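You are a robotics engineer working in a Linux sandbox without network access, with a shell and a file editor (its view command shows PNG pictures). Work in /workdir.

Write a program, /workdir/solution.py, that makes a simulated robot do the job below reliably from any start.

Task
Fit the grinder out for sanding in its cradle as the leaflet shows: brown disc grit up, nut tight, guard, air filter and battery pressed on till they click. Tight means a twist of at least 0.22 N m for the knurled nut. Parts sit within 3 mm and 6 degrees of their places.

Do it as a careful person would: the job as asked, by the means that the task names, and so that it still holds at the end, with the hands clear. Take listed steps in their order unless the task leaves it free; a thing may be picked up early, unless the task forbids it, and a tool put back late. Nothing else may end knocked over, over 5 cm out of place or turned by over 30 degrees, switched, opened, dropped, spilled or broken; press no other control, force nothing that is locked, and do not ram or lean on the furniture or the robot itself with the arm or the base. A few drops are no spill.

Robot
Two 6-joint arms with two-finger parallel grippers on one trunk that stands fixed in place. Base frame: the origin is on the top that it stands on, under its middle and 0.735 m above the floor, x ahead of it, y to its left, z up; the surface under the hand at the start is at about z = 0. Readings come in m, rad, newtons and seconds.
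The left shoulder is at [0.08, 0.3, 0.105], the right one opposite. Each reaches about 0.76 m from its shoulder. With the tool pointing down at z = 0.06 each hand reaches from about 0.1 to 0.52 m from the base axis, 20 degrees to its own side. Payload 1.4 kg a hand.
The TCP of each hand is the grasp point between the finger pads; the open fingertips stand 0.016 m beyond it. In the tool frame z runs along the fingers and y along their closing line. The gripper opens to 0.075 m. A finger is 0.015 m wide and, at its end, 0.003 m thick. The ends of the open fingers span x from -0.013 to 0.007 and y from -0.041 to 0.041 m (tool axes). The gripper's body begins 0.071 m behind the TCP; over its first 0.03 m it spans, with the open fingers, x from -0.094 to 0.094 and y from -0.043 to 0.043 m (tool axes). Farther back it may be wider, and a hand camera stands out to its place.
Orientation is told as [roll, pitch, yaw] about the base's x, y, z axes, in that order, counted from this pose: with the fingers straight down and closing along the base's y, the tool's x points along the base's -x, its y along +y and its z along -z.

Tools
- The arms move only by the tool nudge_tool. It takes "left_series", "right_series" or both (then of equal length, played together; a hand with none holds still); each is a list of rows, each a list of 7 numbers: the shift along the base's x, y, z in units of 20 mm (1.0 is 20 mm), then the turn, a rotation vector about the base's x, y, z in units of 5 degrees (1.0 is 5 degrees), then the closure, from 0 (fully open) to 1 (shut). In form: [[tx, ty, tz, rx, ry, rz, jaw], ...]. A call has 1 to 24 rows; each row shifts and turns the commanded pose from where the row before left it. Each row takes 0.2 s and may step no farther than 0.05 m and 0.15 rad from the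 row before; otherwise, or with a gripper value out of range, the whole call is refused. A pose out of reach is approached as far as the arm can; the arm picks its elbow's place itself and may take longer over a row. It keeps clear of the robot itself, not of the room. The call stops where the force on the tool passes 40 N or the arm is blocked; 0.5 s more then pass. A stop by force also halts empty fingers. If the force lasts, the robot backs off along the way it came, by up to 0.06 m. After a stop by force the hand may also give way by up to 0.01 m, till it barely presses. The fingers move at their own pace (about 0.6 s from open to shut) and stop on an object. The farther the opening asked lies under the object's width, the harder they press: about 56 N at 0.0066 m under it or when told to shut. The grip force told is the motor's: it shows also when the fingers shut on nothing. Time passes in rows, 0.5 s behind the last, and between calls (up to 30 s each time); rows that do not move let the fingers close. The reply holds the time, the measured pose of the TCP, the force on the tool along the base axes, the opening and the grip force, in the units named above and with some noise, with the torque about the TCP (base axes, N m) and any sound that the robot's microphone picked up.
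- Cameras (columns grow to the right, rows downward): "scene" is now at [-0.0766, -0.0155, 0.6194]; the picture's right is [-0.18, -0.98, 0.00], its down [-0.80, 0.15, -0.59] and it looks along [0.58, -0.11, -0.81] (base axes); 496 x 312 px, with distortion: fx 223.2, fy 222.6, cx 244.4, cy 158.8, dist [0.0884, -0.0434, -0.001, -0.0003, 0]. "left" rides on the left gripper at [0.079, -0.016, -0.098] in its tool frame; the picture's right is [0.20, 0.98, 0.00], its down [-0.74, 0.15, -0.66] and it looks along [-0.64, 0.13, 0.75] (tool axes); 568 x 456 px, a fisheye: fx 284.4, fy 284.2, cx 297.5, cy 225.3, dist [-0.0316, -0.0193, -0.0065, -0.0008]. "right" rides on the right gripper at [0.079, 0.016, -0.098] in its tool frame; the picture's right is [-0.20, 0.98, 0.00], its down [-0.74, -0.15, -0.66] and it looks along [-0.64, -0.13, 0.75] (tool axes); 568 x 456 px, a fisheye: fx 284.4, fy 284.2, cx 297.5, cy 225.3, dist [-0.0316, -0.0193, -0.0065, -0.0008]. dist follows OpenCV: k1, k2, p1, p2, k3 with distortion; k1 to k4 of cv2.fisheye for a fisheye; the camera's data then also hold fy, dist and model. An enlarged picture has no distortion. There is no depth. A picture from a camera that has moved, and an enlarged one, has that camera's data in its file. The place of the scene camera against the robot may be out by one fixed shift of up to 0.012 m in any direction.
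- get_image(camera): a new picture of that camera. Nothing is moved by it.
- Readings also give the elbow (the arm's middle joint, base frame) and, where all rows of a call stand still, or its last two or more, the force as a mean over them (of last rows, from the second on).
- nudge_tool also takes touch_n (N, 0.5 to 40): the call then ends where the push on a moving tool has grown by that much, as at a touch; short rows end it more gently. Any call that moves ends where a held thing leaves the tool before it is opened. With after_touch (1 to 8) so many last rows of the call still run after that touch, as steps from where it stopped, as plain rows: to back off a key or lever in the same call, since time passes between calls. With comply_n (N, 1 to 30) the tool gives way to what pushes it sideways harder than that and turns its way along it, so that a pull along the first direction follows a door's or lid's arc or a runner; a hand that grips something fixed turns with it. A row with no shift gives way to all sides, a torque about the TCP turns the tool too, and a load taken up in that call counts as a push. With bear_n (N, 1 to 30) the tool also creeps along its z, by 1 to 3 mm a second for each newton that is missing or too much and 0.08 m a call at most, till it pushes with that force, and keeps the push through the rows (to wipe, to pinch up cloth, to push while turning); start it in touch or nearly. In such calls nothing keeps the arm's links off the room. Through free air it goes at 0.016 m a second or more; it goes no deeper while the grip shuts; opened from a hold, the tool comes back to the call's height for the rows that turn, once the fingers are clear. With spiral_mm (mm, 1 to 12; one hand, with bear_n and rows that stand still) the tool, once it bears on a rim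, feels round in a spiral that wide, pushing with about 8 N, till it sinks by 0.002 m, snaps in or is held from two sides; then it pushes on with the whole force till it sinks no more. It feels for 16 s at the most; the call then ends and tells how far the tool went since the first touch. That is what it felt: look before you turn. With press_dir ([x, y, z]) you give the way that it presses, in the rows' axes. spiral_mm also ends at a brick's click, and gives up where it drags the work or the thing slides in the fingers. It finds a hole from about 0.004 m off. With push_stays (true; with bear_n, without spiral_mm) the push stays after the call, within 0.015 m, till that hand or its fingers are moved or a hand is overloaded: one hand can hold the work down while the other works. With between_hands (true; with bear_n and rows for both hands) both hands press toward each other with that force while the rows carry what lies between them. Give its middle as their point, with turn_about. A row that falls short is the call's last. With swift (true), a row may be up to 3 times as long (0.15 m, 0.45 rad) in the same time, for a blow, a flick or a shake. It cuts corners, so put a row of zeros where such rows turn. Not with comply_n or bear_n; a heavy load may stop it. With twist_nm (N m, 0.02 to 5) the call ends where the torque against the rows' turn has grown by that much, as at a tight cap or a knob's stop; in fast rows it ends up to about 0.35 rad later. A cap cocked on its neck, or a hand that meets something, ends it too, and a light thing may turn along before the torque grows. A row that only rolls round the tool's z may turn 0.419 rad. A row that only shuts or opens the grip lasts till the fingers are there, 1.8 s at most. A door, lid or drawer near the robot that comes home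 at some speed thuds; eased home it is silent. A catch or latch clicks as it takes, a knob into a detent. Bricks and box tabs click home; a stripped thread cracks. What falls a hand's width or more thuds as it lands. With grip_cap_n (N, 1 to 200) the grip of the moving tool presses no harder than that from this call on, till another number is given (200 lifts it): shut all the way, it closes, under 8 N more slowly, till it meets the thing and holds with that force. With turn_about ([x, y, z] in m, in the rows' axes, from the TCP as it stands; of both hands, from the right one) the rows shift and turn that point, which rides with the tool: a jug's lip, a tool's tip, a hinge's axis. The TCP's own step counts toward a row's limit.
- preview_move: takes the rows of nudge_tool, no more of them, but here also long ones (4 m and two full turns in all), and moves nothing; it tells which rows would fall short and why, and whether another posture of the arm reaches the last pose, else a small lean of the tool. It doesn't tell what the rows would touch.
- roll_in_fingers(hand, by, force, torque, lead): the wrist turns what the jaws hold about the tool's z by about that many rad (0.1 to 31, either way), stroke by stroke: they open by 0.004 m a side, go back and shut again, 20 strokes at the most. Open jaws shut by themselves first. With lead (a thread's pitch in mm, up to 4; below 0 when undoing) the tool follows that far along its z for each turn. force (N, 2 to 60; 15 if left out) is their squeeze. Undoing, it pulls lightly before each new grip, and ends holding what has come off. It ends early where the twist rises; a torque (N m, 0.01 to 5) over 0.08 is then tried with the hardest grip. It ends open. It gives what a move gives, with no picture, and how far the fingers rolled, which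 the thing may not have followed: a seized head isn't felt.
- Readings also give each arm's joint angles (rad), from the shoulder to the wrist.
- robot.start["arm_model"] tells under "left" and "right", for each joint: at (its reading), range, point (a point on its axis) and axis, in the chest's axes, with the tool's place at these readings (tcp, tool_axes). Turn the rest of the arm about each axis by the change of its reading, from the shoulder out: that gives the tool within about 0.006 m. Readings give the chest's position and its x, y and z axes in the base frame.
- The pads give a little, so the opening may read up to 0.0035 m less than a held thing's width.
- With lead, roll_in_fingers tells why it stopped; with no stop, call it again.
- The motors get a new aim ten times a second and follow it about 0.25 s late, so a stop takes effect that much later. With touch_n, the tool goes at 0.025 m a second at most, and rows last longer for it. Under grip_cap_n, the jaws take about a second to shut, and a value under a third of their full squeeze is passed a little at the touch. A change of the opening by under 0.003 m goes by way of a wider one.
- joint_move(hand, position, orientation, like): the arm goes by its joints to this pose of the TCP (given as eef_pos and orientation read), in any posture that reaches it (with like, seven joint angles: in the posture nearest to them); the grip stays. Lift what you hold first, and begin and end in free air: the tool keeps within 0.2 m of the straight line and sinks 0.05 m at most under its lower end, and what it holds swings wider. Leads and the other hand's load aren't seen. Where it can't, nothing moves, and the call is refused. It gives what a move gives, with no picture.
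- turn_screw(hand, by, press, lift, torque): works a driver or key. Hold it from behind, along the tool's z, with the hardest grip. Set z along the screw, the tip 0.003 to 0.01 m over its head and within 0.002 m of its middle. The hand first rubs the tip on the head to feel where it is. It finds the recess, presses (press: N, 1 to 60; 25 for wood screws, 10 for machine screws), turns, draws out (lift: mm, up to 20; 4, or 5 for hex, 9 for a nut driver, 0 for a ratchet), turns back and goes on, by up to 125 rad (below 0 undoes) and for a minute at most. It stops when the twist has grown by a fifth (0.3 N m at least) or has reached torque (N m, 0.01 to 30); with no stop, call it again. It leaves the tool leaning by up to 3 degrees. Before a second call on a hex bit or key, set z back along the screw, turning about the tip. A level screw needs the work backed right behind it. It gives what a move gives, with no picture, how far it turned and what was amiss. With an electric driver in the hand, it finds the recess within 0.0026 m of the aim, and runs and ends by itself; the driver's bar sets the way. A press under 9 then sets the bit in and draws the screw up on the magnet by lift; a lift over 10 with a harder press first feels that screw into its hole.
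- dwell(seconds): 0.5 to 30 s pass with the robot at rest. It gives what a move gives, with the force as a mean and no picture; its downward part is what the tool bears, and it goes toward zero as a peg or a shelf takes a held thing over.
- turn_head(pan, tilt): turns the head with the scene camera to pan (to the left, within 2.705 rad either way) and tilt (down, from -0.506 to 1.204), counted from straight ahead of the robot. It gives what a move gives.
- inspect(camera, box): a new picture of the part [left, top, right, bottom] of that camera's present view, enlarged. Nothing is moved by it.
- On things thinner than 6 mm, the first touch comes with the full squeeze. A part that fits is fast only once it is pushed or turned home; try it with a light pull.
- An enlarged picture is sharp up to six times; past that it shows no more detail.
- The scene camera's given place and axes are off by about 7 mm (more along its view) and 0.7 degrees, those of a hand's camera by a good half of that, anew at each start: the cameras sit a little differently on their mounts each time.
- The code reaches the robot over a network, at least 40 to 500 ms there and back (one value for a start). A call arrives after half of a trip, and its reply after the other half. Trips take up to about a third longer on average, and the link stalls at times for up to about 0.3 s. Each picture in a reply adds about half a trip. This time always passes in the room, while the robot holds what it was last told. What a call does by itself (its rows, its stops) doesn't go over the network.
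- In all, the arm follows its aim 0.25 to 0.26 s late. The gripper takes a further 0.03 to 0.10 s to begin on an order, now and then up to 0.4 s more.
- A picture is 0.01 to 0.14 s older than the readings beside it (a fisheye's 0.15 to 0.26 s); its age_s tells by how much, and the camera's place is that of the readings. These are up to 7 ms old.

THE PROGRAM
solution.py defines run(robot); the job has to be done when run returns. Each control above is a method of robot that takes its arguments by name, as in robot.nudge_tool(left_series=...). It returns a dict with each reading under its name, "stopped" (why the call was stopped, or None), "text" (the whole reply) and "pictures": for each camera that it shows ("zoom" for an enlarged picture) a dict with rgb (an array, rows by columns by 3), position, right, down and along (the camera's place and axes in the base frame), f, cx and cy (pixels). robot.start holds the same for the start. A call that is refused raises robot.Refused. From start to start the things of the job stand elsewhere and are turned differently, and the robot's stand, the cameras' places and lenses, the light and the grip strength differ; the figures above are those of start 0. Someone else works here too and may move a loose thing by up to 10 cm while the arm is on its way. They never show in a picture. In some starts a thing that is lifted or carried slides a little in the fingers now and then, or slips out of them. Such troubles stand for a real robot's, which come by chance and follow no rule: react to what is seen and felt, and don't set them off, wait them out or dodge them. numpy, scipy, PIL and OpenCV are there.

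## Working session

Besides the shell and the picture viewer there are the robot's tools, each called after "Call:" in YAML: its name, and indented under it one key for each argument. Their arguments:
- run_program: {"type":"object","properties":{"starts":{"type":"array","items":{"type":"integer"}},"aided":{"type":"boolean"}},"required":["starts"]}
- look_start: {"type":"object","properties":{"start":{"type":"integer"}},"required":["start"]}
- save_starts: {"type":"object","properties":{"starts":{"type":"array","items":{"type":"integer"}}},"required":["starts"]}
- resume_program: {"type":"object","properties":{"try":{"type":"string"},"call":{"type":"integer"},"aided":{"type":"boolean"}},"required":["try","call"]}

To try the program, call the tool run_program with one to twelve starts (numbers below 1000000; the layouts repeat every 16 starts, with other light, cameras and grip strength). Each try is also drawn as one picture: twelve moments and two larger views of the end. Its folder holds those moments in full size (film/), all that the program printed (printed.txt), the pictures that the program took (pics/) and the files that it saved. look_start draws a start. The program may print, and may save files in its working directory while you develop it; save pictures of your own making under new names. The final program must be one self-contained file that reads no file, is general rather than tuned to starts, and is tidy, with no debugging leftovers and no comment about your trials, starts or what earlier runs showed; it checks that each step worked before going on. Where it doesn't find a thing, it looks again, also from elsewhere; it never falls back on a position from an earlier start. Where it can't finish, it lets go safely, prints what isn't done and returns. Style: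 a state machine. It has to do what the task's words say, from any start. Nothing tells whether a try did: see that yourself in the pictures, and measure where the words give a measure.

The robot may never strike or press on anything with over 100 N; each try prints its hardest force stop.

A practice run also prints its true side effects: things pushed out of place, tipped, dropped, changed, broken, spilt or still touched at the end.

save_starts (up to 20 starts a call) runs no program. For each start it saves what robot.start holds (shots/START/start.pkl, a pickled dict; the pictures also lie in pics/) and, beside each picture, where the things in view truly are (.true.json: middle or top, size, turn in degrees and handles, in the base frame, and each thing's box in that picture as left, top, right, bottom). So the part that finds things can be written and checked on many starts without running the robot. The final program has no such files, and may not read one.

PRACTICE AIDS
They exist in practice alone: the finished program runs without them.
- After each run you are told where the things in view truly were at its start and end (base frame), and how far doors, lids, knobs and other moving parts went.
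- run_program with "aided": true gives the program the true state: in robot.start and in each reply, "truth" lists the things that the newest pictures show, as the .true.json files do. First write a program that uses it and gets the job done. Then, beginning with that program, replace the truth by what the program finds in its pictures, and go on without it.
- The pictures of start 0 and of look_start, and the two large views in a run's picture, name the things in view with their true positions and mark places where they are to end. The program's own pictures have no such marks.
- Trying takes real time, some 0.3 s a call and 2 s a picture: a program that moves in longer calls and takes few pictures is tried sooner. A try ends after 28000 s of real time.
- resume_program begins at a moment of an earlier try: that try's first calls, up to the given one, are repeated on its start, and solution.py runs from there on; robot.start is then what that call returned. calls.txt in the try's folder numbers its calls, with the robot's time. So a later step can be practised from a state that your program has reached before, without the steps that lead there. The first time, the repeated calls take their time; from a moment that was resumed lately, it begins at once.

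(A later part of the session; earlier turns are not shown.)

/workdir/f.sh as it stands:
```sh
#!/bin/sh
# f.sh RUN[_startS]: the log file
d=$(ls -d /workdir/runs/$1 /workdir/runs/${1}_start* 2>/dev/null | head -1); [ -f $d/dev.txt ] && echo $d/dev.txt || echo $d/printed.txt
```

Call:
run_program:
  starts: [179,180,181,182,183,184,185,186,187,190,191,192]
  aided: true

```text
start 179: the program ran to its end; ended at 630 s after 287 calls; force stops 0; side effects: none; picture: runs/048_start179/film.png
truly, at the start (base frame, m): steel flange middle [0.451, 0.125, 0.004], turned -169.0 degrees; red backing pad middle [0.28, 0.24, 0.069], turned -90.0 degrees; brown sanding disc middle [0.42, 0.24, 0.061], turned -90.0 degrees; black guard middle [0.168, -0.156, 0.027], turned 80.0 degrees; knurled nut middle [0.463, 0.047, 0.007], turned 98.0 degrees; orange air filter middle [0.128, 0.039, 0.022], turned 142.0 degrees; battery pack middle [0.427, -0.332, 0.05], turned -32.0 degrees; blue sanding disc middle [0.36, 0.37, 0.061], turned -90.0 degrees; cordless grinder middle [0.411, -0.006, 0.096], turned -90.0 degrees; torch middle [0.67, 0.44, 0.022], turned -102.0 degrees; lid middle [0.67, -0.47, 0.153], turned -80.0 degrees; leaflet middle [0.666, 0.095, 0.133], turned -91.0 degrees; penetrating oil can middle [0.67, -0.47, 0.081], turned -80.0 degrees
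truly, at the end (base frame, m): red backing pad middle [0.36, 0.09, 0.143], turned -94.0 degrees; brown sanding disc middle [0.36, 0.091, 0.153], turned -49.0 degrees; black guard middle [0.36, 0.079, 0.132], turned -90.0 degrees; knurled nut middle [0.463, 0.047, 0.007], turned 98.0 degrees; orange air filter middle [0.128, 0.039, 0.022], turned 142.0 degrees; battery pack middle [0.427, -0.332, 0.05], turned -32.0 degrees; blue sanding disc middle [0.36, 0.37, 0.061], turned -90.0 degrees; lid middle [0.67, -0.47, 0.153], turned -80.0 degrees; penetrating oil can middle [0.67, -0.47, 0.081], turned -80.0 degrees
Setback: the steel flange has less room than it seemed.
Setback: a move was refused (row 20 steps farther than a row can; nothing moved).
Setback: the arm was stopped on its way.
The grinder is fitted out for sanding.

start 180: the program ran to its end; ended at 627 s after 278 calls; force stops 0; side effects: none; picture: runs/048_start180/film.png
truly, at the start (base frame, m): steel flange middle [0.266, 0.071, 0.004], turned -172.0 degrees; red backing pad middle [0.28, 0.24, 0.069], turned -90.0 degrees; brown sanding disc middle [0.42, 0.24, 0.061], turned -90.0 degrees; black guard middle [0.118, -0.108, 0.027], turned 0.0 degrees; knurled nut middle [0.312, -0.285, 0.007], turned 119.0 degrees; orange air filter middle [0.536, -0.317, 0.022], turned -178.0 degrees; battery pack middle [0.418, -0.188, 0.05], turned -3.0 degrees; blue sanding disc middle [0.36, 0.37, 0.061], turned -90.0 degrees; cordless grinder middle [0.411, -0.006, 0.096], turned -90.0 degrees; torch middle [0.67, 0.44, 0.022], turned -102.0 degrees; lid middle [0.67, -0.47, 0.153], turned -80.0 degrees; penetrating oil can middle [0.67, -0.47, 0.081], turned -80.0 degrees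; leaflet middle [0.625, 0.035, 0.133], turned -95.0 degrees
truly, at the end (base frame, m): steel flange middle [0.361, 0.09, 0.13], turned -112.0 degrees; red backing pad middle [0.36, 0.09, 0.143], turned -93.0 degrees; brown sanding disc middle [0.427, 0.22, 0.047], turned -111.0 degrees; black guard middle [0.36, 0.079, 0.132], turned -90.0 degrees; knurled nut middle [0.312, -0.285, 0.007], turned 119.0 degrees; orange air filter middle [0.536, -0.317, 0.022], turned -178.0 degrees; battery pack middle [0.418, -0.188, 0.05], turned -3.0 degrees; blue sanding disc middle [0.36, 0.37, 0.061], turned -90.0 degrees; cordless grinder middle [0.411, -0.006, 0.096], turned -90.0 degrees; lid middle [0.67, -0.47, 0.153], turned -80.0 degrees; leaflet middle [0.625, 0.035, 0.133], turned -95.0 degrees; torch middle [0.67, 0.44, 0.022], turned -102.0 degrees; penetrating oil can middle [0.67, -0.47, 0.081], turned -80.0 degrees
Setback: the arm was stopped on its way.
Setback: the disc was not found.
Setback: the disc was not found.
Setback: the brown disc is no longer where it was.
Setback: the disc was not found.
Setback: the disc was not found.
Setback: the disc was not found.

start 181: the program ran to its end; ended at 553 s after 230 calls; force stops 0; side effects: none; picture: runs/048_start181/film.png
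truly, at the start (base frame, m): steel flange middle [0.274, 0.01, 0.004], turned -48.0 degrees; red backing pad middle [0.28, 0.24, 0.069], turned -90.0 degrees; brown sanding disc middle [0.42, 0.24, 0.061], turned -90.0 degrees; black guard middle [0.418, -0.328, 0.027], turned 77.0 degrees; knurled nut middle [0.196, -0.077, 0.007], turned 147.0 degrees; orange air filter middle [0.22, 0.15, 0.022], turned 92.0 degrees; battery pack middle [0.409, -0.198, 0.05], turned 64.0 degrees; blue sanding disc middle [0.36, 0.37, 0.061], turned -90.0 degrees; cordless grinder middle [0.411, -0.006, 0.096], turned -90.0 degrees; torch middle [0.67, 0.44, 0.022], turned -102.0 degrees; lid middle [0.67, -0.47, 0.153], turned -80.0 degrees; penetrating oil can middle [0.67, -0.47, 0.081], turned -80.0 degrees; leaflet middle [0.631, -0.026, 0.133], turned -91.0 degrees
truly, at the end (base frame, m): steel flange middle [0.36, 0.089, 0.13], turned -113.0 degrees; red backing pad middle [0.361, 0.09, 0.143], turned -93.0 degrees; brown sanding disc middle [0.36, 0.091, 0.153], turned 76.0 degrees; black guard middle [0.36, 0.079, 0.132], turned -90.0 degrees; knurled nut middle [0.196, -0.077, 0.007], turned 147.0 degrees; orange air filter middle [0.22, 0.15, 0.022], turned 92.0 degrees; battery pack middle [0.409, -0.198, 0.05], turned 64.0 degrees; blue sanding disc middle [0.36, 0.37, 0.061], turned -90.0 degrees; lid middle [0.67, -0.47, 0.153], turned -80.0 degrees
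Setback: the arm was stopped on its way.
The grinder is fitted out for sanding.

start 182: the program ran to its end; ended at 546 s after 249 calls; force stops 0; side effects: none; picture: runs/048_start182/film.png
truly, at the start (base frame, m): steel flange middle [0.082, 0.124, 0.004], turned -48.0 degrees; red backing pad middle [0.28, 0.24, 0.069], turned -90.0 degrees; brown sanding disc middle [0.42, 0.24, 0.061], turned -90.0 degrees; black guard middle [0.346, -0.379, 0.027], turned -16.0 degrees; knurled nut middle [0.271, -0.128, 0.007], turned -115.0 degrees; orange air filter middle [0.212, 0.032, 0.022], turned -35.0 degrees; battery pack middle [0.472, -0.26, 0.05], turned -13.0 degrees; blue sanding disc middle [0.36, 0.37, 0.061], turned -90.0 degrees; cordless grinder middle [0.411, -0.006, 0.096], turned -90.0 degrees; torch middle [0.67, 0.44, 0.022], turned -102.0 degrees; lid middle [0.67, -0.47, 0.153], turned -80.0 degrees; penetrating oil can middle [0.67, -0.47, 0.081], turned -80.0 degrees; leaflet middle [0.639, 0.017, 0.133], turned -83.0 degrees
truly, at the end (base frame, m): red backing pad middle [0.36, 0.09, 0.143], turned -88.0 degrees; brown sanding disc middle [0.36, 0.091, 0.153], turned 79.0 degrees; black guard middle [0.36, 0.079, 0.132], turned -90.0 degrees; knurled nut middle [0.271, -0.128, 0.007], turned -115.0 degrees; orange air filter middle [0.212, 0.032, 0.022], turned -35.0 degrees; battery pack middle [0.472, -0.26, 0.05], turned -13.0 degrees; blue sanding disc middle [0.36, 0.37, 0.061], turned -90.0 degrees; lid middle [0.67, -0.47, 0.153], turned -80.0 degrees; penetrating oil can middle [0.67, -0.47, 0.081], turned -80.0 degrees
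Setback: the brown disc is not in the hand.
The grinder is fitted out for sanding.

start 183: the program ran to its end; ended at 550 s after 248 calls; force stops 0; side effects: none; picture: runs/048_start183/film.png
truly, at the start (base frame, m): steel flange middle [0.346, 0.186, 0.004], turned -5.0 degrees; red backing pad middle [0.28, 0.24, 0.069], turned -90.0 degrees; brown sanding disc middle [0.42, 0.24, 0.061], turned -90.0 degrees; black guard middle [0.256, -0.306, 0.027], turned 89.0 degrees; knurled nut middle [0.492, -0.063, 0.007], turned 174.0 degrees; orange air filter middle [0.261, -0.116, 0.022], turned -46.0 degrees; battery pack middle [0.393, -0.411, 0.05], turned 170.0 degrees; blue sanding disc middle [0.36, 0.37, 0.061], turned -90.0 degrees; cordless grinder middle [0.411, -0.006, 0.096], turned -90.0 degrees; torch middle [0.67, 0.44, 0.022], turned -102.0 degrees; lid middle [0.67, -0.47, 0.153], turned -80.0 degrees; penetrating oil can middle [0.67, -0.47, 0.081], turned -80.0 degrees; leaflet middle [0.647, -0.002, 0.133], turned -90.0 degrees
truly, at the end (base frame, m): red backing pad middle [0.361, 0.09, 0.143], turned -90.0 degrees; brown sanding disc middle [0.359, 0.09, 0.153], turned -134.0 degrees; black guard middle [0.36, 0.079, 0.132], turned -90.0 degrees; knurled nut middle [0.492, -0.063, 0.007], turned 174.0 degrees; orange air filter middle [0.261, -0.116, 0.022], turned -46.0 degrees; battery pack middle [0.393, -0.411, 0.05], turned 170.0 degrees; blue sanding disc middle [0.36, 0.37, 0.061], turned -89.0 degrees; lid middle [0.67, -0.47, 0.153], turned -80.0 degrees; penetrating oil can middle [0.67, -0.47, 0.081], turned -80.0 degrees
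Setback: the steel flange cannot be gripped where it lies.
Setback: the steel flange cannot be gripped where it lies.
Setback: the steel flange has less room than it seemed.
Setback: the guard is no longer where it was.
Setback: the brown disc is not in the hand.
The grinder is fitted out for sanding.

start 184: the program ran to its end; ended at 407 s after 195 calls; force stops 0; side effects: none; picture: runs/048_start184/film.png
truly, at the start (base frame, m): steel flange middle [0.245, 0.145, 0.004], turned -68.0 degrees; red backing pad middle [0.28, 0.24, 0.069], turned -90.0 degrees; brown sanding disc middle [0.42, 0.24, 0.061], turned -90.0 degrees; black guard middle [0.256, -0.237, 0.027], turned -147.0 degrees; knurled nut middle [0.486, 0.088, 0.007], turned 169.0 degrees; orange air filter middle [0.385, -0.252, 0.022], turned 146.0 degrees; battery pack middle [0.515, -0.236, 0.05], turned 176.0 degrees; blue sanding disc middle [0.36, 0.37, 0.061], turned -90.0 degrees; cordless grinder middle [0.411, -0.006, 0.096], turned -90.0 degrees; torch middle [0.67, 0.44, 0.022], turned -102.0 degrees; lid middle [0.67, -0.47, 0.153], turned -80.0 degrees; penetrating oil can middle [0.67, -0.47, 0.081], turned -80.0 degrees; leaflet middle [0.661, -0.019, 0.133], turned -89.0 degrees
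truly, at the end (base frame, m): red backing pad middle [0.361, 0.091, 0.143], turned -90.0 degrees; brown sanding disc middle [0.359, 0.09, 0.153], turned -175.0 degrees; black guard middle [0.36, 0.079, 0.132], turned -91.0 degrees; knurled nut middle [0.486, 0.088, 0.007], turned 169.0 degrees; orange air filter middle [0.385, -0.252, 0.022], turned 146.0 degrees; battery pack middle [0.515, -0.236, 0.05], turned 176.0 degrees; blue sanding disc middle [0.36, 0.37, 0.061], turned -90.0 degrees; lid middle [0.67, -0.47, 0.153], turned -80.0 degrees; penetrating oil can middle [0.67, -0.47, 0.081], turned -80.0 degrees
Setback: the arm was stopped on its way.
The grinder is fitted out for sanding.

start 185: the program ran to its end; ended at 520 s after 234 calls; force stops 0; side effects: none; picture: runs/048_start185/film.png
truly, at the start (base frame, m): steel flange middle [0.44, 0.08, 0.004], turned 91.0 degrees; red backing pad middle [0.28, 0.24, 0.069], turned -90.0 degrees; brown sanding disc middle [0.42, 0.24, 0.061], turned -90.0 degrees; black guard middle [0.198, -0.321, 0.027], turned -17.0 degrees; knurled nut middle [0.433, -0.199, 0.007], turned -1.0 degrees; orange air filter middle [0.325, -0.329, 0.022], turned 101.0 degrees; battery pack middle [0.259, -0.05, 0.05], turned 61.0 degrees; blue sanding disc middle [0.36, 0.37, 0.061], turned -90.0 degrees; cordless grinder middle [0.411, -0.006, 0.096], turned -90.0 degrees; torch middle [0.67, 0.44, 0.022], turned -102.0 degrees; lid middle [0.67, -0.47, 0.153], turned -80.0 degrees; penetrating oil can middle [0.67, -0.47, 0.081], turned -80.0 degrees; leaflet middle [0.646, -0.03, 0.133], turned -93.0 degrees
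truly, at the end (base frame, m): steel flange middle [0.36, 0.09, 0.13], turned 55.0 degrees; red backing pad middle [0.36, 0.091, 0.143], turned -93.0 degrees; brown sanding disc middle [0.359, 0.091, 0.153], turned -64.0 degrees; black guard middle [0.36, 0.079, 0.132], turned -90.0 degrees; knurled nut middle [0.433, -0.199, 0.007], turned -1.0 degrees; orange air filter middle [0.325, -0.329, 0.022], turned 101.0 degrees; battery pack middle [0.259, -0.05, 0.05], turned 61.0 degrees; blue sanding disc middle [0.36, 0.37, 0.061], turned -90.0 degrees; lid middle [0.67, -0.47, 0.153], turned -80.0 degrees; penetrating oil can middle [0.67, -0.47, 0.081], turned -80.0 degrees
Setback: a move was refused (row 23 steps farther than a row can; nothing moved).
Setback: the brown disc is not in the hand.
The grinder is fitted out for sanding.

start 186: the program ran to its end; ended at 578 s after 230 calls; force stops 0; side effects: none; picture: runs/048_start186/film.png
truly, at the start (base frame, m): steel flange middle [0.16, 0.165, 0.004], turned -163.0 degrees; red backing pad middle [0.28, 0.34, 0.069], turned -90.0 degrees; brown sanding disc middle [0.42, 0.34, 0.061], turned -90.0 degrees; black guard middle [0.084, -0.142, 0.027], turned -138.0 degrees; knurled nut middle [0.453, 0.198, 0.007], turned 120.0 degrees; orange air filter middle [0.262, -0.087, 0.022], turned -127.0 degrees; battery pack middle [0.43, -0.123, 0.05], turned 140.0 degrees; blue sanding disc middle [0.36, 0.47, 0.061], turned -90.0 degrees; cordless grinder middle [0.411, 0.094, 0.096], turned -90.0 degrees; lid middle [0.67, -0.37, 0.153], turned -80.0 degrees; penetrating oil can middle [0.67, -0.37, 0.081], turned -80.0 degrees; torch middle [0.67, 0.54, 0.022], turned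 -102.0 degrees; leaflet middle [0.643, 0.0, 0.133], turned -89.0 degrees
truly, at the end (base frame, m): red backing pad middle [0.36, 0.191, 0.143], turned -85.0 degrees; brown sanding disc middle [0.359, 0.19, 0.153], turned -145.0 degrees; black guard middle [0.36, 0.179, 0.132], turned -90.0 degrees; knurled nut middle [0.453, 0.198, 0.007], turned 120.0 degrees; orange air filter middle [0.262, -0.087, 0.022], turned -127.0 degrees; battery pack middle [0.43, -0.123, 0.05], turned 140.0 degrees; blue sanding disc middle [0.36, 0.47, 0.061], turned -90.0 degrees; lid middle [0.67, -0.37, 0.153], turned -80.0 degrees; penetrating oil can middle [0.67, -0.37, 0.081], turned -80.0 degrees
Setback: the brown disc is not in the hand.
The grinder is fitted out for sanding.

start 187: the program ran to its end; ended at 671 s after 289 calls; force stops 0; side effects: none; picture: runs/048_start187/film.png
truly, at the start (base frame, m): steel flange middle [0.296, -0.198, 0.004], turned 159.0 degrees; red backing pad middle [0.28, 0.29, 0.069], turned -90.0 degrees; brown sanding disc middle [0.42, 0.29, 0.061], turned -90.0 degrees; black guard middle [0.213, -0.313, 0.027], turned 72.0 degrees; knurled nut middle [0.21, 0.049, 0.007], turned -42.0 degrees; orange air filter middle [0.217, -0.164, 0.022], turned -76.0 degrees; battery pack middle [0.476, -0.143, 0.05], turned -49.0 degrees; blue sanding disc middle [0.36, 0.42, 0.061], turned -90.0 degrees; cordless grinder middle [0.411, 0.044, 0.096], turned -90.0 degrees; lid middle [0.67, -0.42, 0.153], turned -80.0 degrees; penetrating oil can middle [0.67, -0.42, 0.081], turned -80.0 degrees; torch middle [0.67, 0.49, 0.022], turned -102.0 degrees; leaflet middle [0.635, 0.014, 0.133], turned -92.0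 degrees
truly, at the end (base frame, m): red backing pad middle [0.36, 0.14, 0.143], turned -106.0 degrees; brown sanding disc middle [0.601, 0.303, 0.001], turned -91.0 degrees; black guard middle [0.36, 0.129, 0.132], turned -89.0 degrees; knurled nut middle [0.21, 0.049, 0.007], turned -42.0 degrees; orange air filter middle [0.217, -0.164, 0.022], turned -76.0 degrees; battery pack middle [0.476, -0.143, 0.05], turned -49.0 degrees; leaflet middle [0.635, 0.014, 0.133], turned -92.0 degrees; lid middle [0.67, -0.42, 0.153], turned -80.0 degrees; cordless grinder middle [0.411, 0.044, 0.096], turned -90.0 degrees; penetrating oil can middle [0.67, -0.42, 0.081], turned -80.0 degrees; blue sanding disc middle [0.36, 0.42, 0.061], turned -90.0 degrees
Setback: the brown disc is not in the hand.
Setback: the brown disc is not in the hand.
Setback: the brown disc is no longer where it was.
Setback: the disc was not found.
Setback: the disc was not found.
Setback: the disc was not found.

start 190: the program ran to its end; ended at 527 s after 228 calls; force stops 0; side effects: none; picture: runs/048_start190/film.png
truly, at the start (base frame, m): steel flange middle [0.327, 0.106, 0.004], turned 154.0 degrees; red backing pad middle [0.28, 0.04, 0.069], turned -90.0 degrees; brown sanding disc middle [0.42, 0.04, 0.061], turned -90.0 degrees; black guard middle [0.12, -0.499, 0.027], turned -108.0 degrees; knurled nut middle [0.308, -0.49, 0.007], turned -45.0 degrees; orange air filter middle [0.172, -0.166, 0.022], turned -70.0 degrees; battery pack middle [0.491, -0.495, 0.05], turned 96.0 degrees; blue sanding disc middle [0.36, 0.17, 0.061], turned -90.0 degrees; torch middle [0.67, 0.24, 0.022], turned -102.0 degrees
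truly, at the end (base frame, m): steel flange middle [0.36, -0.111, 0.13], turned 80.0 degrees; red backing pad middle [0.36, -0.11, 0.143], turned -92.0 degrees; brown sanding disc middle [0.36, -0.11, 0.153], turned -100.0 degrees; black guard middle [0.36, -0.122, 0.132], turned -90.0 degrees; knurled nut middle [0.308, -0.49, 0.007], turned -45.0 degrees; orange air filter middle [0.172, -0.166, 0.022], turned -70.0 degrees; battery pack middle [0.491, -0.495, 0.05], turned 96.0 degrees; cordless grinder middle [0.411, -0.207, 0.096], turned -90.0 degrees; blue sanding disc middle [0.36, 0.17, 0.061], turned -90.0 degrees
Setback: the steel flange is no longer where it was.
Setback: the steel flange has less room than it seemed.
Setback: the arm was stopped on its way.
The grinder is fitted out for sanding.

start 191: the program ran to its end; ended at 381 s after 184 calls; force stops 0; side effects: none; picture: runs/048_start191/film.png
truly, at the start (base frame, m): steel flange middle [0.202, -0.085, 0.004], turned -5.0 degrees; red backing pad middle [0.28, 0.04, 0.069], turned -90.0 degrees; brown sanding disc middle [0.42, 0.04, 0.061], turned -90.0 degrees; black guard middle [0.154, -0.553, 0.027], turned -124.0 degrees; knurled nut middle [0.315, -0.44, 0.007], turned 158.0 degrees; orange air filter middle [0.173, -0.379, 0.022], turned 148.0 degrees; battery pack middle [0.434, -0.576, 0.05], turned -59.0 degrees; blue sanding disc middle [0.36, 0.17, 0.061], turned -90.0 degrees; torch middle [0.67, 0.24, 0.022], turned -102.0 degrees
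truly, at the end (base frame, m): steel flange middle [0.36, -0.11, 0.13], turned -21.0 degrees; red backing pad middle [0.361, -0.109, 0.143], turned -88.0 degrees; brown sanding disc middle [0.359, -0.109, 0.153], turned -65.0 degrees; black guard middle [0.36, -0.121, 0.132], turned -90.0 degrees; knurled nut middle [0.315, -0.44, 0.007], turned 158.0 degrees; orange air filter middle [0.173, -0.379, 0.022], turned 148.0 degrees; battery pack middle [0.434, -0.576, 0.05], turned -59.0 degrees; cordless grinder middle [0.411, -0.206, 0.096], turned -90.0 degrees; blue sanding disc middle [0.36, 0.17, 0.061], turned -90.0 degrees; lid middle [0.67, -0.67, 0.153], turned -80.0 degrees
Setback: the arm was stopped on its way.
The grinder is fitted out for sanding.

start 192: the program ran to its end; ended at 459 s after 200 calls; force stops 0; side effects: none; picture: runs/048_start192/film.png
truly, at the start (base frame, m): steel flange middle [0.204, 0.011, 0.004], turned 80.0 degrees; red backing pad middle [0.28, 0.14, 0.069], turned -90.0 degrees; brown sanding disc middle [0.42, 0.14, 0.061], turned -90.0 degrees; black guard middle [0.282, -0.467, 0.027], turned 73.0 degrees; knurled nut middle [0.416, 0.071, 0.007], turned -121.0 degrees; orange air filter middle [0.123, -0.175, 0.022], turned 45.0 degrees; battery pack middle [0.272, -0.17, 0.05], turned -176.0 degrees; blue sanding disc middle [0.36, 0.27, 0.061], turned -90.0 degrees; cordless grinder middle [0.411, -0.106, 0.096], turned -90.0 degrees; torch middle [0.67, 0.34, 0.022], turned -102.0 degrees; leaflet middle [0.66, -0.058, 0.133], turned -89.0 degrees; lid middle [0.67, -0.57, 0.153], turned -80.0 degrees; penetrating oil can middle [0.67, -0.57, 0.081], turned -80.0 degrees
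truly, at the end (base frame, m): steel flange middle [0.361, -0.01, 0.13], turned -10.0 degrees; red backing pad middle [0.361, -0.01, 0.143], turned -59.0 degrees; brown sanding disc middle [0.359, -0.01, 0.153], turned -151.0 degrees; black guard middle [0.36, -0.021, 0.132], turned -91.0 degrees; knurled nut middle [0.416, 0.071, 0.007], turned -121.0 degrees; orange air filter middle [0.123, -0.175, 0.022], turned 45.0 degrees; battery pack middle [0.272, -0.17, 0.05], turned -176.0 degrees; blue sanding disc middle [0.36, 0.27, 0.061], turned -90.0 degrees; lid middle [0.67, -0.57, 0.153], turned -80.0 degrees
Setback: the brown disc is not in the hand.
The grinder is fitted out for sanding.
```

```bash
cd /workdir && for s in 179 185; do echo == $s; n=$(grep -n "refused" runs/048_start$s/dev.txt | head -1 | cut -d: -f1); sed -n "$((n-14)),$((n+8))p" runs/048_start$s/dev.txt | cut -c1-200; done
```

```text
== 179
[172  601s] DROPPED disc [377.7 244.3 155.5]
[173  603s]     track left disc q0.61 n52 d [ 0.5 -3.5 -0.7] [-11.9   2.   -2.7]
[173  603s] == carry ['disc'] left  TRUE [479. 208.   5.] z-1 tilt 5 yaw -99.0 gap 0.0 F [ 0.   0.4 -2.7]
[175  609s]     track left grinder q0.61 n406 d [-0.5  0.6  0.1] [0.  0.  0.1]
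[175  609s]     track left disc q0.05 n52 d [0. 0. 0.] [0. 0. 0.]
[176  610s]     track scene grinder q0.77 n178 d [ 0. -0.  0.] [ 0. -0.  0.]
[176  610s]     track scene disc q0.58 n93 d [-21.7 -25.7  -0.5] [  1.6  -1.4 -18.6]
[176  610s]   seat  TRUE [479. 208.   5.] z-1 tilt 5 yaw -99.0 gap 0.0 F [0.5 0.5 2.6]
[176  611s] == align ['disc'] left  TRUE [479. 208.   5.] z-1 tilt 5 yaw -99.0 gap 0.0 F [0.5 0.5 2.6]
[179  619s]     track left grinder q0.70 n375 d [1.2 0.2 1.1] [ 0.1 -0.2  0. ]
[179  619s]     track left disc q0.24 n68 d [0. 0. 0.] [0. 0. 0.]
[180  621s]     track scene grinder q0.78 n184 d [ 0. -0.  0.] [ 0. -0.  0.]
[180  621s]     track scene disc q0.58 n92 d [-16.2 -23.3  -1. ] [  1.4  -0.9 -21.3]
[180  621s]   seat  off [  2.4 -23.8  25.8] sd [0.4 0.8 0.8] lean 5.6 yaw 24.3 TRUE [479. 208.   5.] z-1 tilt 5 yaw -99.0 gap 0.0 F [ 4.6 -0.3  1.8]
[180  621s] SETBACK a move was refused (row 20 steps farther than a row can; nothing moved)
[180  621s] == take_stock ['disc'] left  off [  2.4 -23.8  25.8] sd [0.4 0.8 0.8] lean 5.6 yaw 24.3 TRUE [479. 208.   5.] z-1 tilt 5 yaw -99.0 gap 0.0 F [ 4.6 -0.3  1.8]
[182  624s]     track left disc q0.23 n76 d [0. 0. 0.] [0. 0. 0.]
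[182  625s] == find ['disc'] left  TRUE [479. 208.   5.] z-1 tilt 5 yaw -99.0 gap 0.0 F [ 0.3  1.3 -2.9]
[192  647s]     about left True grinder:0.70/214 cradle:0.74/271 filter:0.83/118 nut:0.78/109 d [ 0.6 -0.  -2.7] [-0.1  0.5 -0.1]
[192  647s]     observe left disc q0.81 n90 d [ 0.6  1.1 -0. ] [0.  0.5 0. ]
[192  647s] == approach ['disc'] left  TRUE [479. 208.   5.] z-1 tilt 5 yaw -99.0 gap 75.1 F [0.6 0.3 1.9]
[194  653s]     about left True blue disc:0.86/41 disc:0.83/75 nut:0.75/81 d [-0.5 -0.7 -0.7] [ 0.3 -0.6  0.1]
[194  653s]     track left disc q0.83 n75 d [-0.1 -0.1  0.1] [0. 0. 0.]
== 185
[172  605s] DROPPED disc [401.3 273.1 161.3]
[173  607s]     track left disc q0.45 n60 d [-2.1 -4.4 -5.8] [ 3.   5.6 -3.6]
[173  607s] == carry ['disc'] left  TRUE [430. 189.  31.] z-2 tilt 38 yaw -89.0 gap 0.0 F [-1.  -0.3 -3.2]
[176  617s]     track left grinder q0.65 n533 d [0.5 0.2 0.8] [ 0.3  0.  -0.1]
[176  617s]     track left disc q0.20 n64 d [0. 0. 0.] [0. 0. 0.]
[177  618s]     track scene grinder q0.82 n232 d [ 0.1 -0.1  0.1] [-0.  -0.1  0. ]
[177  618s]     track scene disc q0.59 n94 d [-15.7 -31.5   1.9] [ -0.7  -2.1 -27. ]
[177  618s]   seat  TRUE [430. 189.  31.] z-2 tilt 38 yaw -89.0 gap 0.0 F [-0.3  0.6  3.2]
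[177  618s] == align ['disc'] left  TRUE [430. 189.  31.] z-2 tilt 38 yaw -89.0 gap 0.0 F [-0.3  0.6  3.2]
[181  632s]     track left grinder q0.70 n337 d [0.7 0.9 2.5] [ 0.4 -0.3 -0. ]
[181  632s]     track left disc q0.22 n77 d [0. 0. 0.] [0. 0. 0.]
[182  633s]     track scene grinder q0.83 n239 d [ 0. -0.  0.] [-0. -0.  0.]
[182  633s]     track scene disc q0.63 n93 d [-10.  -24.1   2.1] [ -0.1  -3.3 -22.4]
[182  633s]   seat  off [  1.4 -25.4  26.2] sd [0.2 0.8 0.8] lean 4.2 yaw 7.9 TRUE [430. 189.  31.] z-2 tilt 38 yaw -89.0 gap 0.0 F [ 5.1 -0.2 -0.3]
[182  634s] SETBACK a move was refused (row 23 steps farther than a row can; nothing moved)
[182  634s] == take_stock ['disc'] left  off [  1.4 -25.4  26.2] sd [0.2 0.8 0.8] lean 4.2 yaw 7.9 TRUE [430. 189.  31.] z-2 tilt 38 yaw -89.0 gap 0.0 F [ 5.1 -0.2 -0.3]
[184  638s]     track left disc q0.53 n84 d [ 4.9 -0.5  4.1] [-5.6 -0.1  1.3]
[184  638s] == carry ['disc'] left  off [  6.9 -24.5  53. ] sd [3.8 4.5 1. ] lean 7.7 yaw 9.5 TRUE [430. 189.  31.] z-2 tilt 38 yaw -89.0 gap 0.0 F [-0.1  0.4 -3.6]
[186  643s]     track left grinder q0.68 n296 d [-1.3  2.6  1.2] [0.5 0.  0.2]
[186  643s]     track left disc q0.26 n78 d [0. 0. 0.] [0. 0. 0.]
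[187  645s]     track scene grinder q0.81 n230 d [ 0.1 -0.1  0.1] [-0. -0. -0.]
[187  645s]     track scene disc q0.18 n104 d [0. 0. 0.] [0. 0. 0.]
[187  645s] SETBACK the brown disc is not in the hand
```

```bash
cd /workdir && cat q.sh p.sh; grep -n -E "Setback|STATE|== |drop|DROP" runs/048_start187/dev.txt | tail -50 | cut -c1-200
```

```text
#!/bin/sh
# q.sh RUN from to: compact
/workdir/p.sh $1 ${2:-0} ${3:-9999} 300 | grep -v "track\|observe\|^Setback" | sed -e 's/ F \[.*//' -e "s/\['\([a-z]*\)'\]/\1/" -e 's/np.float64(\(0\.[0-9]\{4\}\)[0-9]*)/\1/' | awk '/== (find|approach|close_in|grasp|lift|align|insert|press|release|verify|screw)/{print $1,$2,$4,$5,$6; next} {print}' | cut -c1-${4:-135}
#!/bin/sh
# p.sh RUN [from to]: short view of a run's prints
f=$(/workdir/f.sh $1)
sed -e 's/ sd \[[^]]*\]//' -e 's/  */ /g' -e 's/\[ /[/g' $f | awk -v a=${2:-0} -v b=${3:-99999} '{n=$1; gsub(/\[/,"",n); if (n+0>=a && n+0<=b || n+0==0) print}' | cut -c1-${4:-170}
71:[ 63  204s] == release ['guard'] left  off [ 0.3 -0.1 -0.4] sd [0.6 0.6 0.5] lean 0.6 yaw 0.2 TRUE [360. 129. 132.] z104 tilt 0 yaw -89.0 gap 3.4 F [ 2.3 -3.7  0.3]
72:[ 66  210s] == verify ['guard'] left  off [ 0.3 -0.1 -0.4] sd [0.6 0.6 0.5] lean 0.6 yaw 0.2 TRUE [360. 129. 132.] z105 tilt 0 yaw -89.0 gap 17.2 F [-3.8  5.5 -4.2]
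77:[ 69  217s] == go_on ['guard'] left  TRUE [360. 129. 132.] z105 tilt 0 yaw -89.0 gap 17.2 F [ 1.9 -1.6 -2.2]
78:[ 69  217s] == find ['flange'] left  TRUE [ 296. -198.    4.] z0 tilt 0 yaw 159.0 gap 17.2 F [ 1.9 -1.6 -2.2]
79:[ 69  217s] == approach ['flange'] left  TRUE [ 296. -198.    4.] z0 tilt 0 yaw 159.0 gap 17.2 F [ 1.9 -1.6 -2.2]
82:[ 72  225s] == close_in ['flange'] right  TRUE [ 296. -198.    4.] z0 tilt 0 yaw 159.0 gap 54.0 F [-1.  -0.8  2.3]
86:[ 76  235s] == grasp ['flange'] right  TRUE [ 296. -198.    4.] z0 tilt 0 yaw 159.0 gap 54.2 F [-0.4 -2.8  7.6]
87:[ 77  237s] == lift ['flange'] right  TRUE [ 298. -197.    4.] z0 tilt 1 yaw 161.0 gap 36.0 F [-2.2 -1.6  7.3]
89:[ 79  243s] == carry ['flange'] right  TRUE [ 297. -196.   57.] z53 tilt 0 yaw 161.0 gap 36.0 F [ 0.8 -1.  -3.6]
95:[ 83  260s] == align ['flange'] right  off [ 6.1 -5.  54.5] sd [0.3 0.2 0.2] lean 1.2 yaw 149.7 TRUE [355. 134. 184.] z179 tilt 1 yaw 117.0 gap 36.0 F [0.8 0.1 1.3]
117:[ 94  294s] == insert ['flange'] right  off [-0.2  0.2 43.6] sd [0.3 0.1 0.2] lean 0.1 yaw 150.1 TRUE [360. 141. 173.] z169 tilt 0 yaw 117.0 gap 36.0 F [4.3 8.  4.1]
128:[100  318s] == release ['flange'] right  off [0.2 0.7 5.7] sd [0.3 0.2 0.2] lean 0.2 yaw 149.9 TRUE [361. 140. 135.] z131 tilt 0 yaw 117.0 gap 36.0 F [4.2 7.3 2.6]
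129:[102  323s] == verify ['flange'] right  off [0.2 0.7 5.7] sd [0.3 0.2 0.2] lean 0.2 yaw 149.9 TRUE [360. 140. 130.] z126 tilt 0 yaw 117.0 gap 49.9 F [3.3 7.4 2.6]
135:[106  333s] == go_on ['flange'] right  TRUE [360. 140. 130.] z126 tilt 0 yaw 117.0 gap 49.9 F [0.7 0.2 1.4]
136:[106  333s] == find ['pad'] right  TRUE [280. 290.  69.] z60 tilt 0 yaw -90.0 gap 49.9 F [0.7 0.2 1.4]
137:[106  333s] == approach ['pad'] right  TRUE [280. 290.  69.] z60 tilt 0 yaw -90.0 gap 49.9 F [0.7 0.2 1.4]
140:[109  343s] == close_in ['pad'] left  TRUE [280. 290.  69.] z60 tilt 0 yaw -90.0 gap 36.5 F [1.5 0.5 2. ]
144:[113  355s] == grasp ['pad'] left  TRUE [280. 290.  69.] z60 tilt 0 yaw -90.0 gap 36.5 F [ 0.6  4.8 -0.3]
145:[116  363s] == lift ['pad'] left  TRUE [285. 286. 105.] z67 tilt 25 yaw -91.0 gap 8.7 F [ 0.2  1.4 -3.1]
147:[118  370s] == carry ['pad'] left  TRUE [285. 285. 159.] z121 tilt 26 yaw -91.0 gap 8.7 F [-0.1  0.5 -4.9]
153:[121  388s] == align ['pad'] left  off [-2.   0.3 53. ] sd [0.5 0.5 0.5] lean 1.4 yaw -28.2 TRUE [359. 141. 197.] z187 tilt 1 yaw -105.0 gap 8.7 F [-0.1  0.9  2.5]
177:[133  429s] == insert ['pad'] left  off [-0.1 -0.7 36. ] sd [0.2 0.2 0.2] lean 0.4 yaw -30.7 TRUE [360. 140. 179.] z169 tilt 1 yaw -106.0 gap 8.7 F [0.1 0.8 2.7]
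188:[139  452s] == release ['pad'] left  off [ 0.6 -0.7  1.2] sd [0.1 0.2 0.1] lean 0.5 yaw -29.9 TRUE [360. 140. 144.] z134 tilt 1 yaw -105.0 gap 8.7 F [0.4 0.5 2.2]
189:[142  460s] == verify ['pad'] left  off [ 0.6 -0.7  1.2] sd [0.1 0.2 0.1] lean 0.5 yaw -29.9 TRUE [360. 140. 143.] z134 tilt 0 yaw -106.0 gap 22.8 F [ 1.2 -3.4 -3.1]
194:[146  471s] == go_on ['pad'] left  TRUE [360. 140. 143.] z134 tilt 0 yaw -106.0 gap 22.8 F [-0.1 -0.7 -4. ]
195:[146  471s] == find ['disc'] left  TRUE [420. 290.  61.] z60 tilt 0 yaw -90.0 gap 22.8 F [-0.1 -0.7 -4. ]
196:[146  471s] == approach ['disc'] left  TRUE [420. 290.  61.] z60 tilt 0 yaw -90.0 gap 22.8 F [-0.1 -0.7 -4. ]
199:[148  480s] == close_in ['disc'] left  TRUE [420. 290.  61.] z60 tilt 0 yaw -90.0 gap 32.8 F [2.1 2.2 2.5]
203:[152  494s] == grasp ['disc'] left  TRUE [420. 290.  61.] z60 tilt 0 yaw -90.0 gap 32.8 F [-1.9  2.9  2.5]
204:[155  505s] == lift ['disc'] left  TRUE [423. 291.  69.] z31 tilt 37 yaw -93.0 gap 0.2 F [-0.2  0.  -1.9]
205:[158  511s] DROPPED disc [377.7 295.5 155.6]
208:[159  514s] == take_stock ['disc'] left  TRUE [504. 278.   1.] z0 tilt 0 yaw -87.0 gap 0.1 F [-0.6  0.3 -3.7]
211:[161  518s] == find ['disc'] left  TRUE [504. 278.   1.] z0 tilt 0 yaw -87.0 gap 0.1 F [-1.  1. -4.]
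214:[170  545s] == approach ['disc'] left  TRUE [504. 278.   1.] z0 tilt 0 yaw -87.0 gap 74.8 F [0.4 0.9 1.3]
217:[172  552s] == close_in ['disc'] left  TRUE [504. 278.   1.] z0 tilt 0 yaw -87.0 gap 56.1 F [-0.2 -0.3  2.5]
221:[176  563s] == grasp ['disc'] left  TRUE [504. 278.   1.] z0 tilt 0 yaw -87.0 gap 56.1 F [-8.7  0.1  1.4]
222:[178  567s] == lift ['disc'] left  TRUE [514. 280.   1.] z0 tilt 0 yaw -91.0 gap 42.9 F [-4.9  0.4 10. ]
226:[180  573s] == set_aside ['disc'] left  TRUE [515. 279.   1.] z0 tilt 0 yaw -92.0 gap 41.8 F [-2.3 -0.3  1.5]
227:[180  573s] == hand_over ['disc'] left  TRUE [515. 279.   1.] z0 tilt 0 yaw -92.0 gap 41.8 F [-2.3 -0.3  1.5]
231:[185  592s] == take_stock ['disc'] left  TRUE [515. 279.   1.] z0 tilt 0 yaw -92.0 gap 41.8 F [ 3.4 -2.4  2.1]
233:[187  598s] == find ['disc'] left  TRUE [515. 279.   1.] z0 tilt 0 yaw -92.0 gap 41.8 F [ 1.2  1.2 -3.4]
236:[197  620s] == approach ['disc'] left  TRUE [515. 279.   1.] z0 tilt 0 yaw -92.0 gap 74.8 F [-0.3  0.5  1.5]
239:[199  627s] == close_in ['disc'] left  TRUE [515. 279.   1.] z0 tilt 0 yaw -92.0 gap 55.8 F [0.2 1.4 4. ]
242:[201  632s] == take_stock ['disc'] left  TRUE [601. 303.   1.] z0 tilt 0 yaw -91.0 gap 55.8 F [-6.8 -0.2 -0.2]
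243:[203  636s] == find ['disc'] left  TRUE [601. 303.   1.] z0 tilt 0 yaw -91.0 gap 60.8 F [ 5.8  0.5 -0.3]
254:[230  731s] == take_stock ['disc'] right  TRUE [601. 303.   1.] z0 tilt 0 yaw -91.0 gap 74.9 F [-8.3 -3.3 -4.4]
255:[230  731s] == find ['disc'] right  TRUE [601. 303.   1.] z0 tilt 0 yaw -91.0 gap 74.9 F [-8.3 -3.3 -4.4]
264:[258  808s] == take_stock ['disc'] right  TRUE [601. 303.   1.] z0 tilt 0 yaw -91.0 gap 74.9 F [-4.3 -3.9 -2.8]
265:[258  808s] == find ['disc'] right  TRUE [601. 303.   1.] z0 tilt 0 yaw -91.0 gap 74.9 F [-4.3 -3.9 -2.8]
273:[289  896s] == take_stock ['disc'] right  TRUE [601. 303.   1.] z0 tilt 0 yaw -91.0 gap 74.9 F [-6.9 -1.5 -3.2]
```

```bash
cd /workdir && grep -h "PLAY stopped" runs/0[34]*/dev.txt | sed 's/^\[[^]]*\]//' | sed 's/[0-9.]\+/N/g' | cut -c1-220 | sort | uniq -c | sort -rn | head -20; sed -n 60,128p dev/tail.py
```

```text
    205    PLAY stopped in row N (left hand): the held thing left the tool; the commanded pose is now the measured one ['stopped in row N (left hand): the held thing left the tool; the commanded pose is now the measured one']
     78    PLAY stopped in row N (right hand): the held thing left the tool; the commanded pose is now the measured one ['stopped in row N (right hand): the held thing left the tool; the commanded pose is now the measured one']
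     70    PLAY stopped in row N (left hand): the force on the tool passed its limit at N N (the readings are from after the stop); the commanded pose is now the measured one ['stopped in row N (left hand): the force on the tool
     64    PLAY stopped in row N (left hand): the torque grew by the amount asked; the commanded pose is now the measured one ['stopped in row N (left hand): the torque grew by the amount asked; the commanded pose is now the mea
     15    PLAY stopped in row N (right hand): the force on the tool passed its limit at N N (the readings are from after the stop); the commanded pose is now the measured one ['stopped in row N (right hand): the force on the to
      7    PLAY stopped in row N (right hand): the torque grew by the amount asked; the commanded pose is now the measured one ['stopped in row N (right hand): the torque grew by the amount asked; the commanded pose is now the m
      6    PLAY stopped in row N (left hand): the arm was blocked (hand on something outside); the commanded pose is now the measured one ['stopped in row N (left hand): the arm was blocked (hand on something outside); the comma
      4    PLAY stopped in row N (left hand): the held thing left the tool; the commanded pose is now the measured one ['heard: thud', 'stopped in row N (left hand): the held thing left the tool; the commanded pose is now the me
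      1    PLAY stopped in row N (right hand): the held thing left the tool; the commanded pose is now the measured one ['heard: thud', 'stopped in row N (right hand): the held thing left the tool; the commanded pose is now the 
      1    PLAY stopped in row N (left hand): the force on the tool passed its limit at N N (the readings are from after the stop); the commanded pose is now the measured one ['stops so far: N, the hardest at N N', 'stopped in r
      1    PLAY stopped in row N (left hand): the arm was blocked (arm near the other arm); the commanded pose is now the measured one ['stopped in row N (left hand): the arm was blocked (arm near the other arm); the commanded p
    R=Logged(robot); 
    if DEV['resume']:
        class A0: start=dict(robot.start)
        if 'left_eef_pos' not in robot.start: R.start=dict({s+k:v for s in SIDES for k,v in(('_eef_pos',[.4,0,.1]),('_orientation',[0,0,0]),('_finger_gap',0.07),('_force',[0,0,0]),('_joint angles',[0,0.4,0,1.3,1.4,1.5,0]))},text='')
    J=Job(R); _J[:]=J,R
    if DEV['only']: J.to_do=list(DEV['only'])
    state=getattr(J,restore(DEV['resume'])) if DEV['resume'] else J.survey
    try:
        if DEV['script']: state=DEV['script'](J,state)
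        while state:
            checkpoint(state.__name__)
            say('==',state.__name__,J.to_do[:1],J.side,status() if J.to_do else '')
            if DEV['stop'] and DEV['stop'](J,state.__name__): break
            try: state=state()
            except Setback as e: say('SETBACK',e); state=J.recover(e)
    except Exception: say('Traceback',traceback.format_exc()); raise
    finally: R.save()
_wrap(Job,'is_on_seat',lambda s,a,k,r: say('  on_seat',a,r,status()))
_wrap(Job,'twist',lambda s,a,k,r: say(f"  twist {r:.2f} raw {s.arms.reply[s.side+'_wrist_torque'][2]:.2f} hand",(inverse(s.world.pose('grinder'))@s.world.pose(s.side)@inverse(s.take.grip.tool))[:3,3]*1000,status()))
_wrap(Job,'close_in',lambda s,a,k,r: say('  take',s.side,'direct' if s.take.direct else 'shift',f'{s.take.score:.2f} miss',(inverse(s.take.tool(s.world.pose(s.name)))@s.world.pose(s.side))[:3,3]*1000))
_wrap(Arms,'settle',lambda s,a,k,r: say('  settle miss',(s.world.pose(a[0])-a[1])[:3,3]*1000))
def _lost(J,s):
    if not J.to_do: return s!='finish'
    if J.setbacks>=DEV.get("setbacks",99): J.setbacks=MOST_SETBACKS
    J.nf=getattr(J,'nf',0)+1 if s=='take_stock' and J.name not in J.world.shapes else getattr(J,'nf',0) if s=='find' else 0
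    return J.nf>3 or time.time()-_T0>DEV.get('cap',3000)
DEV['stop']=_lost
def _gave(J):
    say('GIVE UP',J.name)
    if J.holder in SIDES or 'skip' not in DEV: return _g0(J)
    J.to_do.pop(0); J.tried=[]; J.shifts=J.setbacks=0; J.handled=False; return J.find if J.to_do else J.finish
_g0=Job.give_up; _gave.__name__='give_up'; Job.give_up=_gave
def _screw(J):
    if J.turns>DEV.get('turns',99): J.let_go(); J.to_do.pop(0); J.tried=[]; J.shifts=J.setbacks=0; J.handled=False; return J.find
    return _s0(J)
_s0=Job.screw; _screw.__name__='screw'; Job.screw=_screw
_wrap(Arms,'renew_aim',lambda s,a,k,r: 'joint_move'==_J[1].log[-1][0] and say('  renewed',_J[1].log[-1][1],s.reply['text'].split('\n')[-1],s.reply[a[0]+'_eef_pos'],s.reply[a[0]+'_orientation']))
_oa=World.observe_all
def _observe_all(W,pic,names):
    c=pic.camera+' camera'; before=W.eye(pic.camera); r=_oa(W,pic,names); d=to_twist(inverse(before)@W.eye(pic.camera))
    if W is _J[0].world:
        qs=[W.copy().fit(pic,n)[0] for n in names]; say(f"    about {pic.camera} {r}",' '.join(f"{n}:{q.quality:.2f}/{q.count}" for n,q in zip(names,qs)),'d',d[:3]*1000,d[3:]/DEG)
        for n,q in zip(names,qs): _overlay(W,pic,n,q.quality)
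    return r
World.observe_all=_observe_all
# forced drops: DEV['drop']={part: rows after the grasp}
_play1=Arms.play
def _play(s,side,aims,openings=None,**o):
    J=_J[0]; D=DEV.get('drop') or {}
    if J.to_do and J.name in D and J.holder==side and len(aims)>1 and 'fell' not in o:
        k=D[J.name]
        if k>=len(aims): D[J.name]-=len(aims)
        else:
            del D[J.name]; aims=list(aims)[:k+2]; wide=min(J.world.gap[side]+0.03,FULL_GAP)
            _play1(s,side,aims,[0.0]*(len(aims)-2)+[wide]*2); _play1(s,side,[s.aim[side]]*3,FULL_GAP); _play1(s,side,[s.aim[side]],0.0)
            say('DROPPED',J.name,J.world.pose(side)[:3,3]*1000); return 'the held thing left the tool'
    return _play1(s,side,aims,openings,**o)
Arms.play=_play
def random_drops(J,parts,low=7,high=26):
    r=np.random.default_rng(int(J.arms.robot.start['pictures']['scene']['rgb'].sum())); DEV['drop']={p:int(r.integers(low,high)) for p in parts}; say('drops',DEV['drop'])
_f0=Arms.follow
def _follow(s,side,points,pace=BRISK,*a,**k):
    try: return _f0(s,side,points,pace,*a,**k)
    finally:
        if np.isfinite(points).all():
            m=norm((s.world.pose(side)-tool_pose(side,np.array(points)[-1]))[:3,3])*1000
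            if m>10: say(f"  MISS {m:.0f} pace {pace} free {k.get('free',True)} held {s.world.held_by(side)} F {norm(s.reply[side+'_force']):.0f}")
Arms.follow=_follow
_wrap(Job,'is_threaded',lambda s,a,k,r: say('  threaded',r))
```

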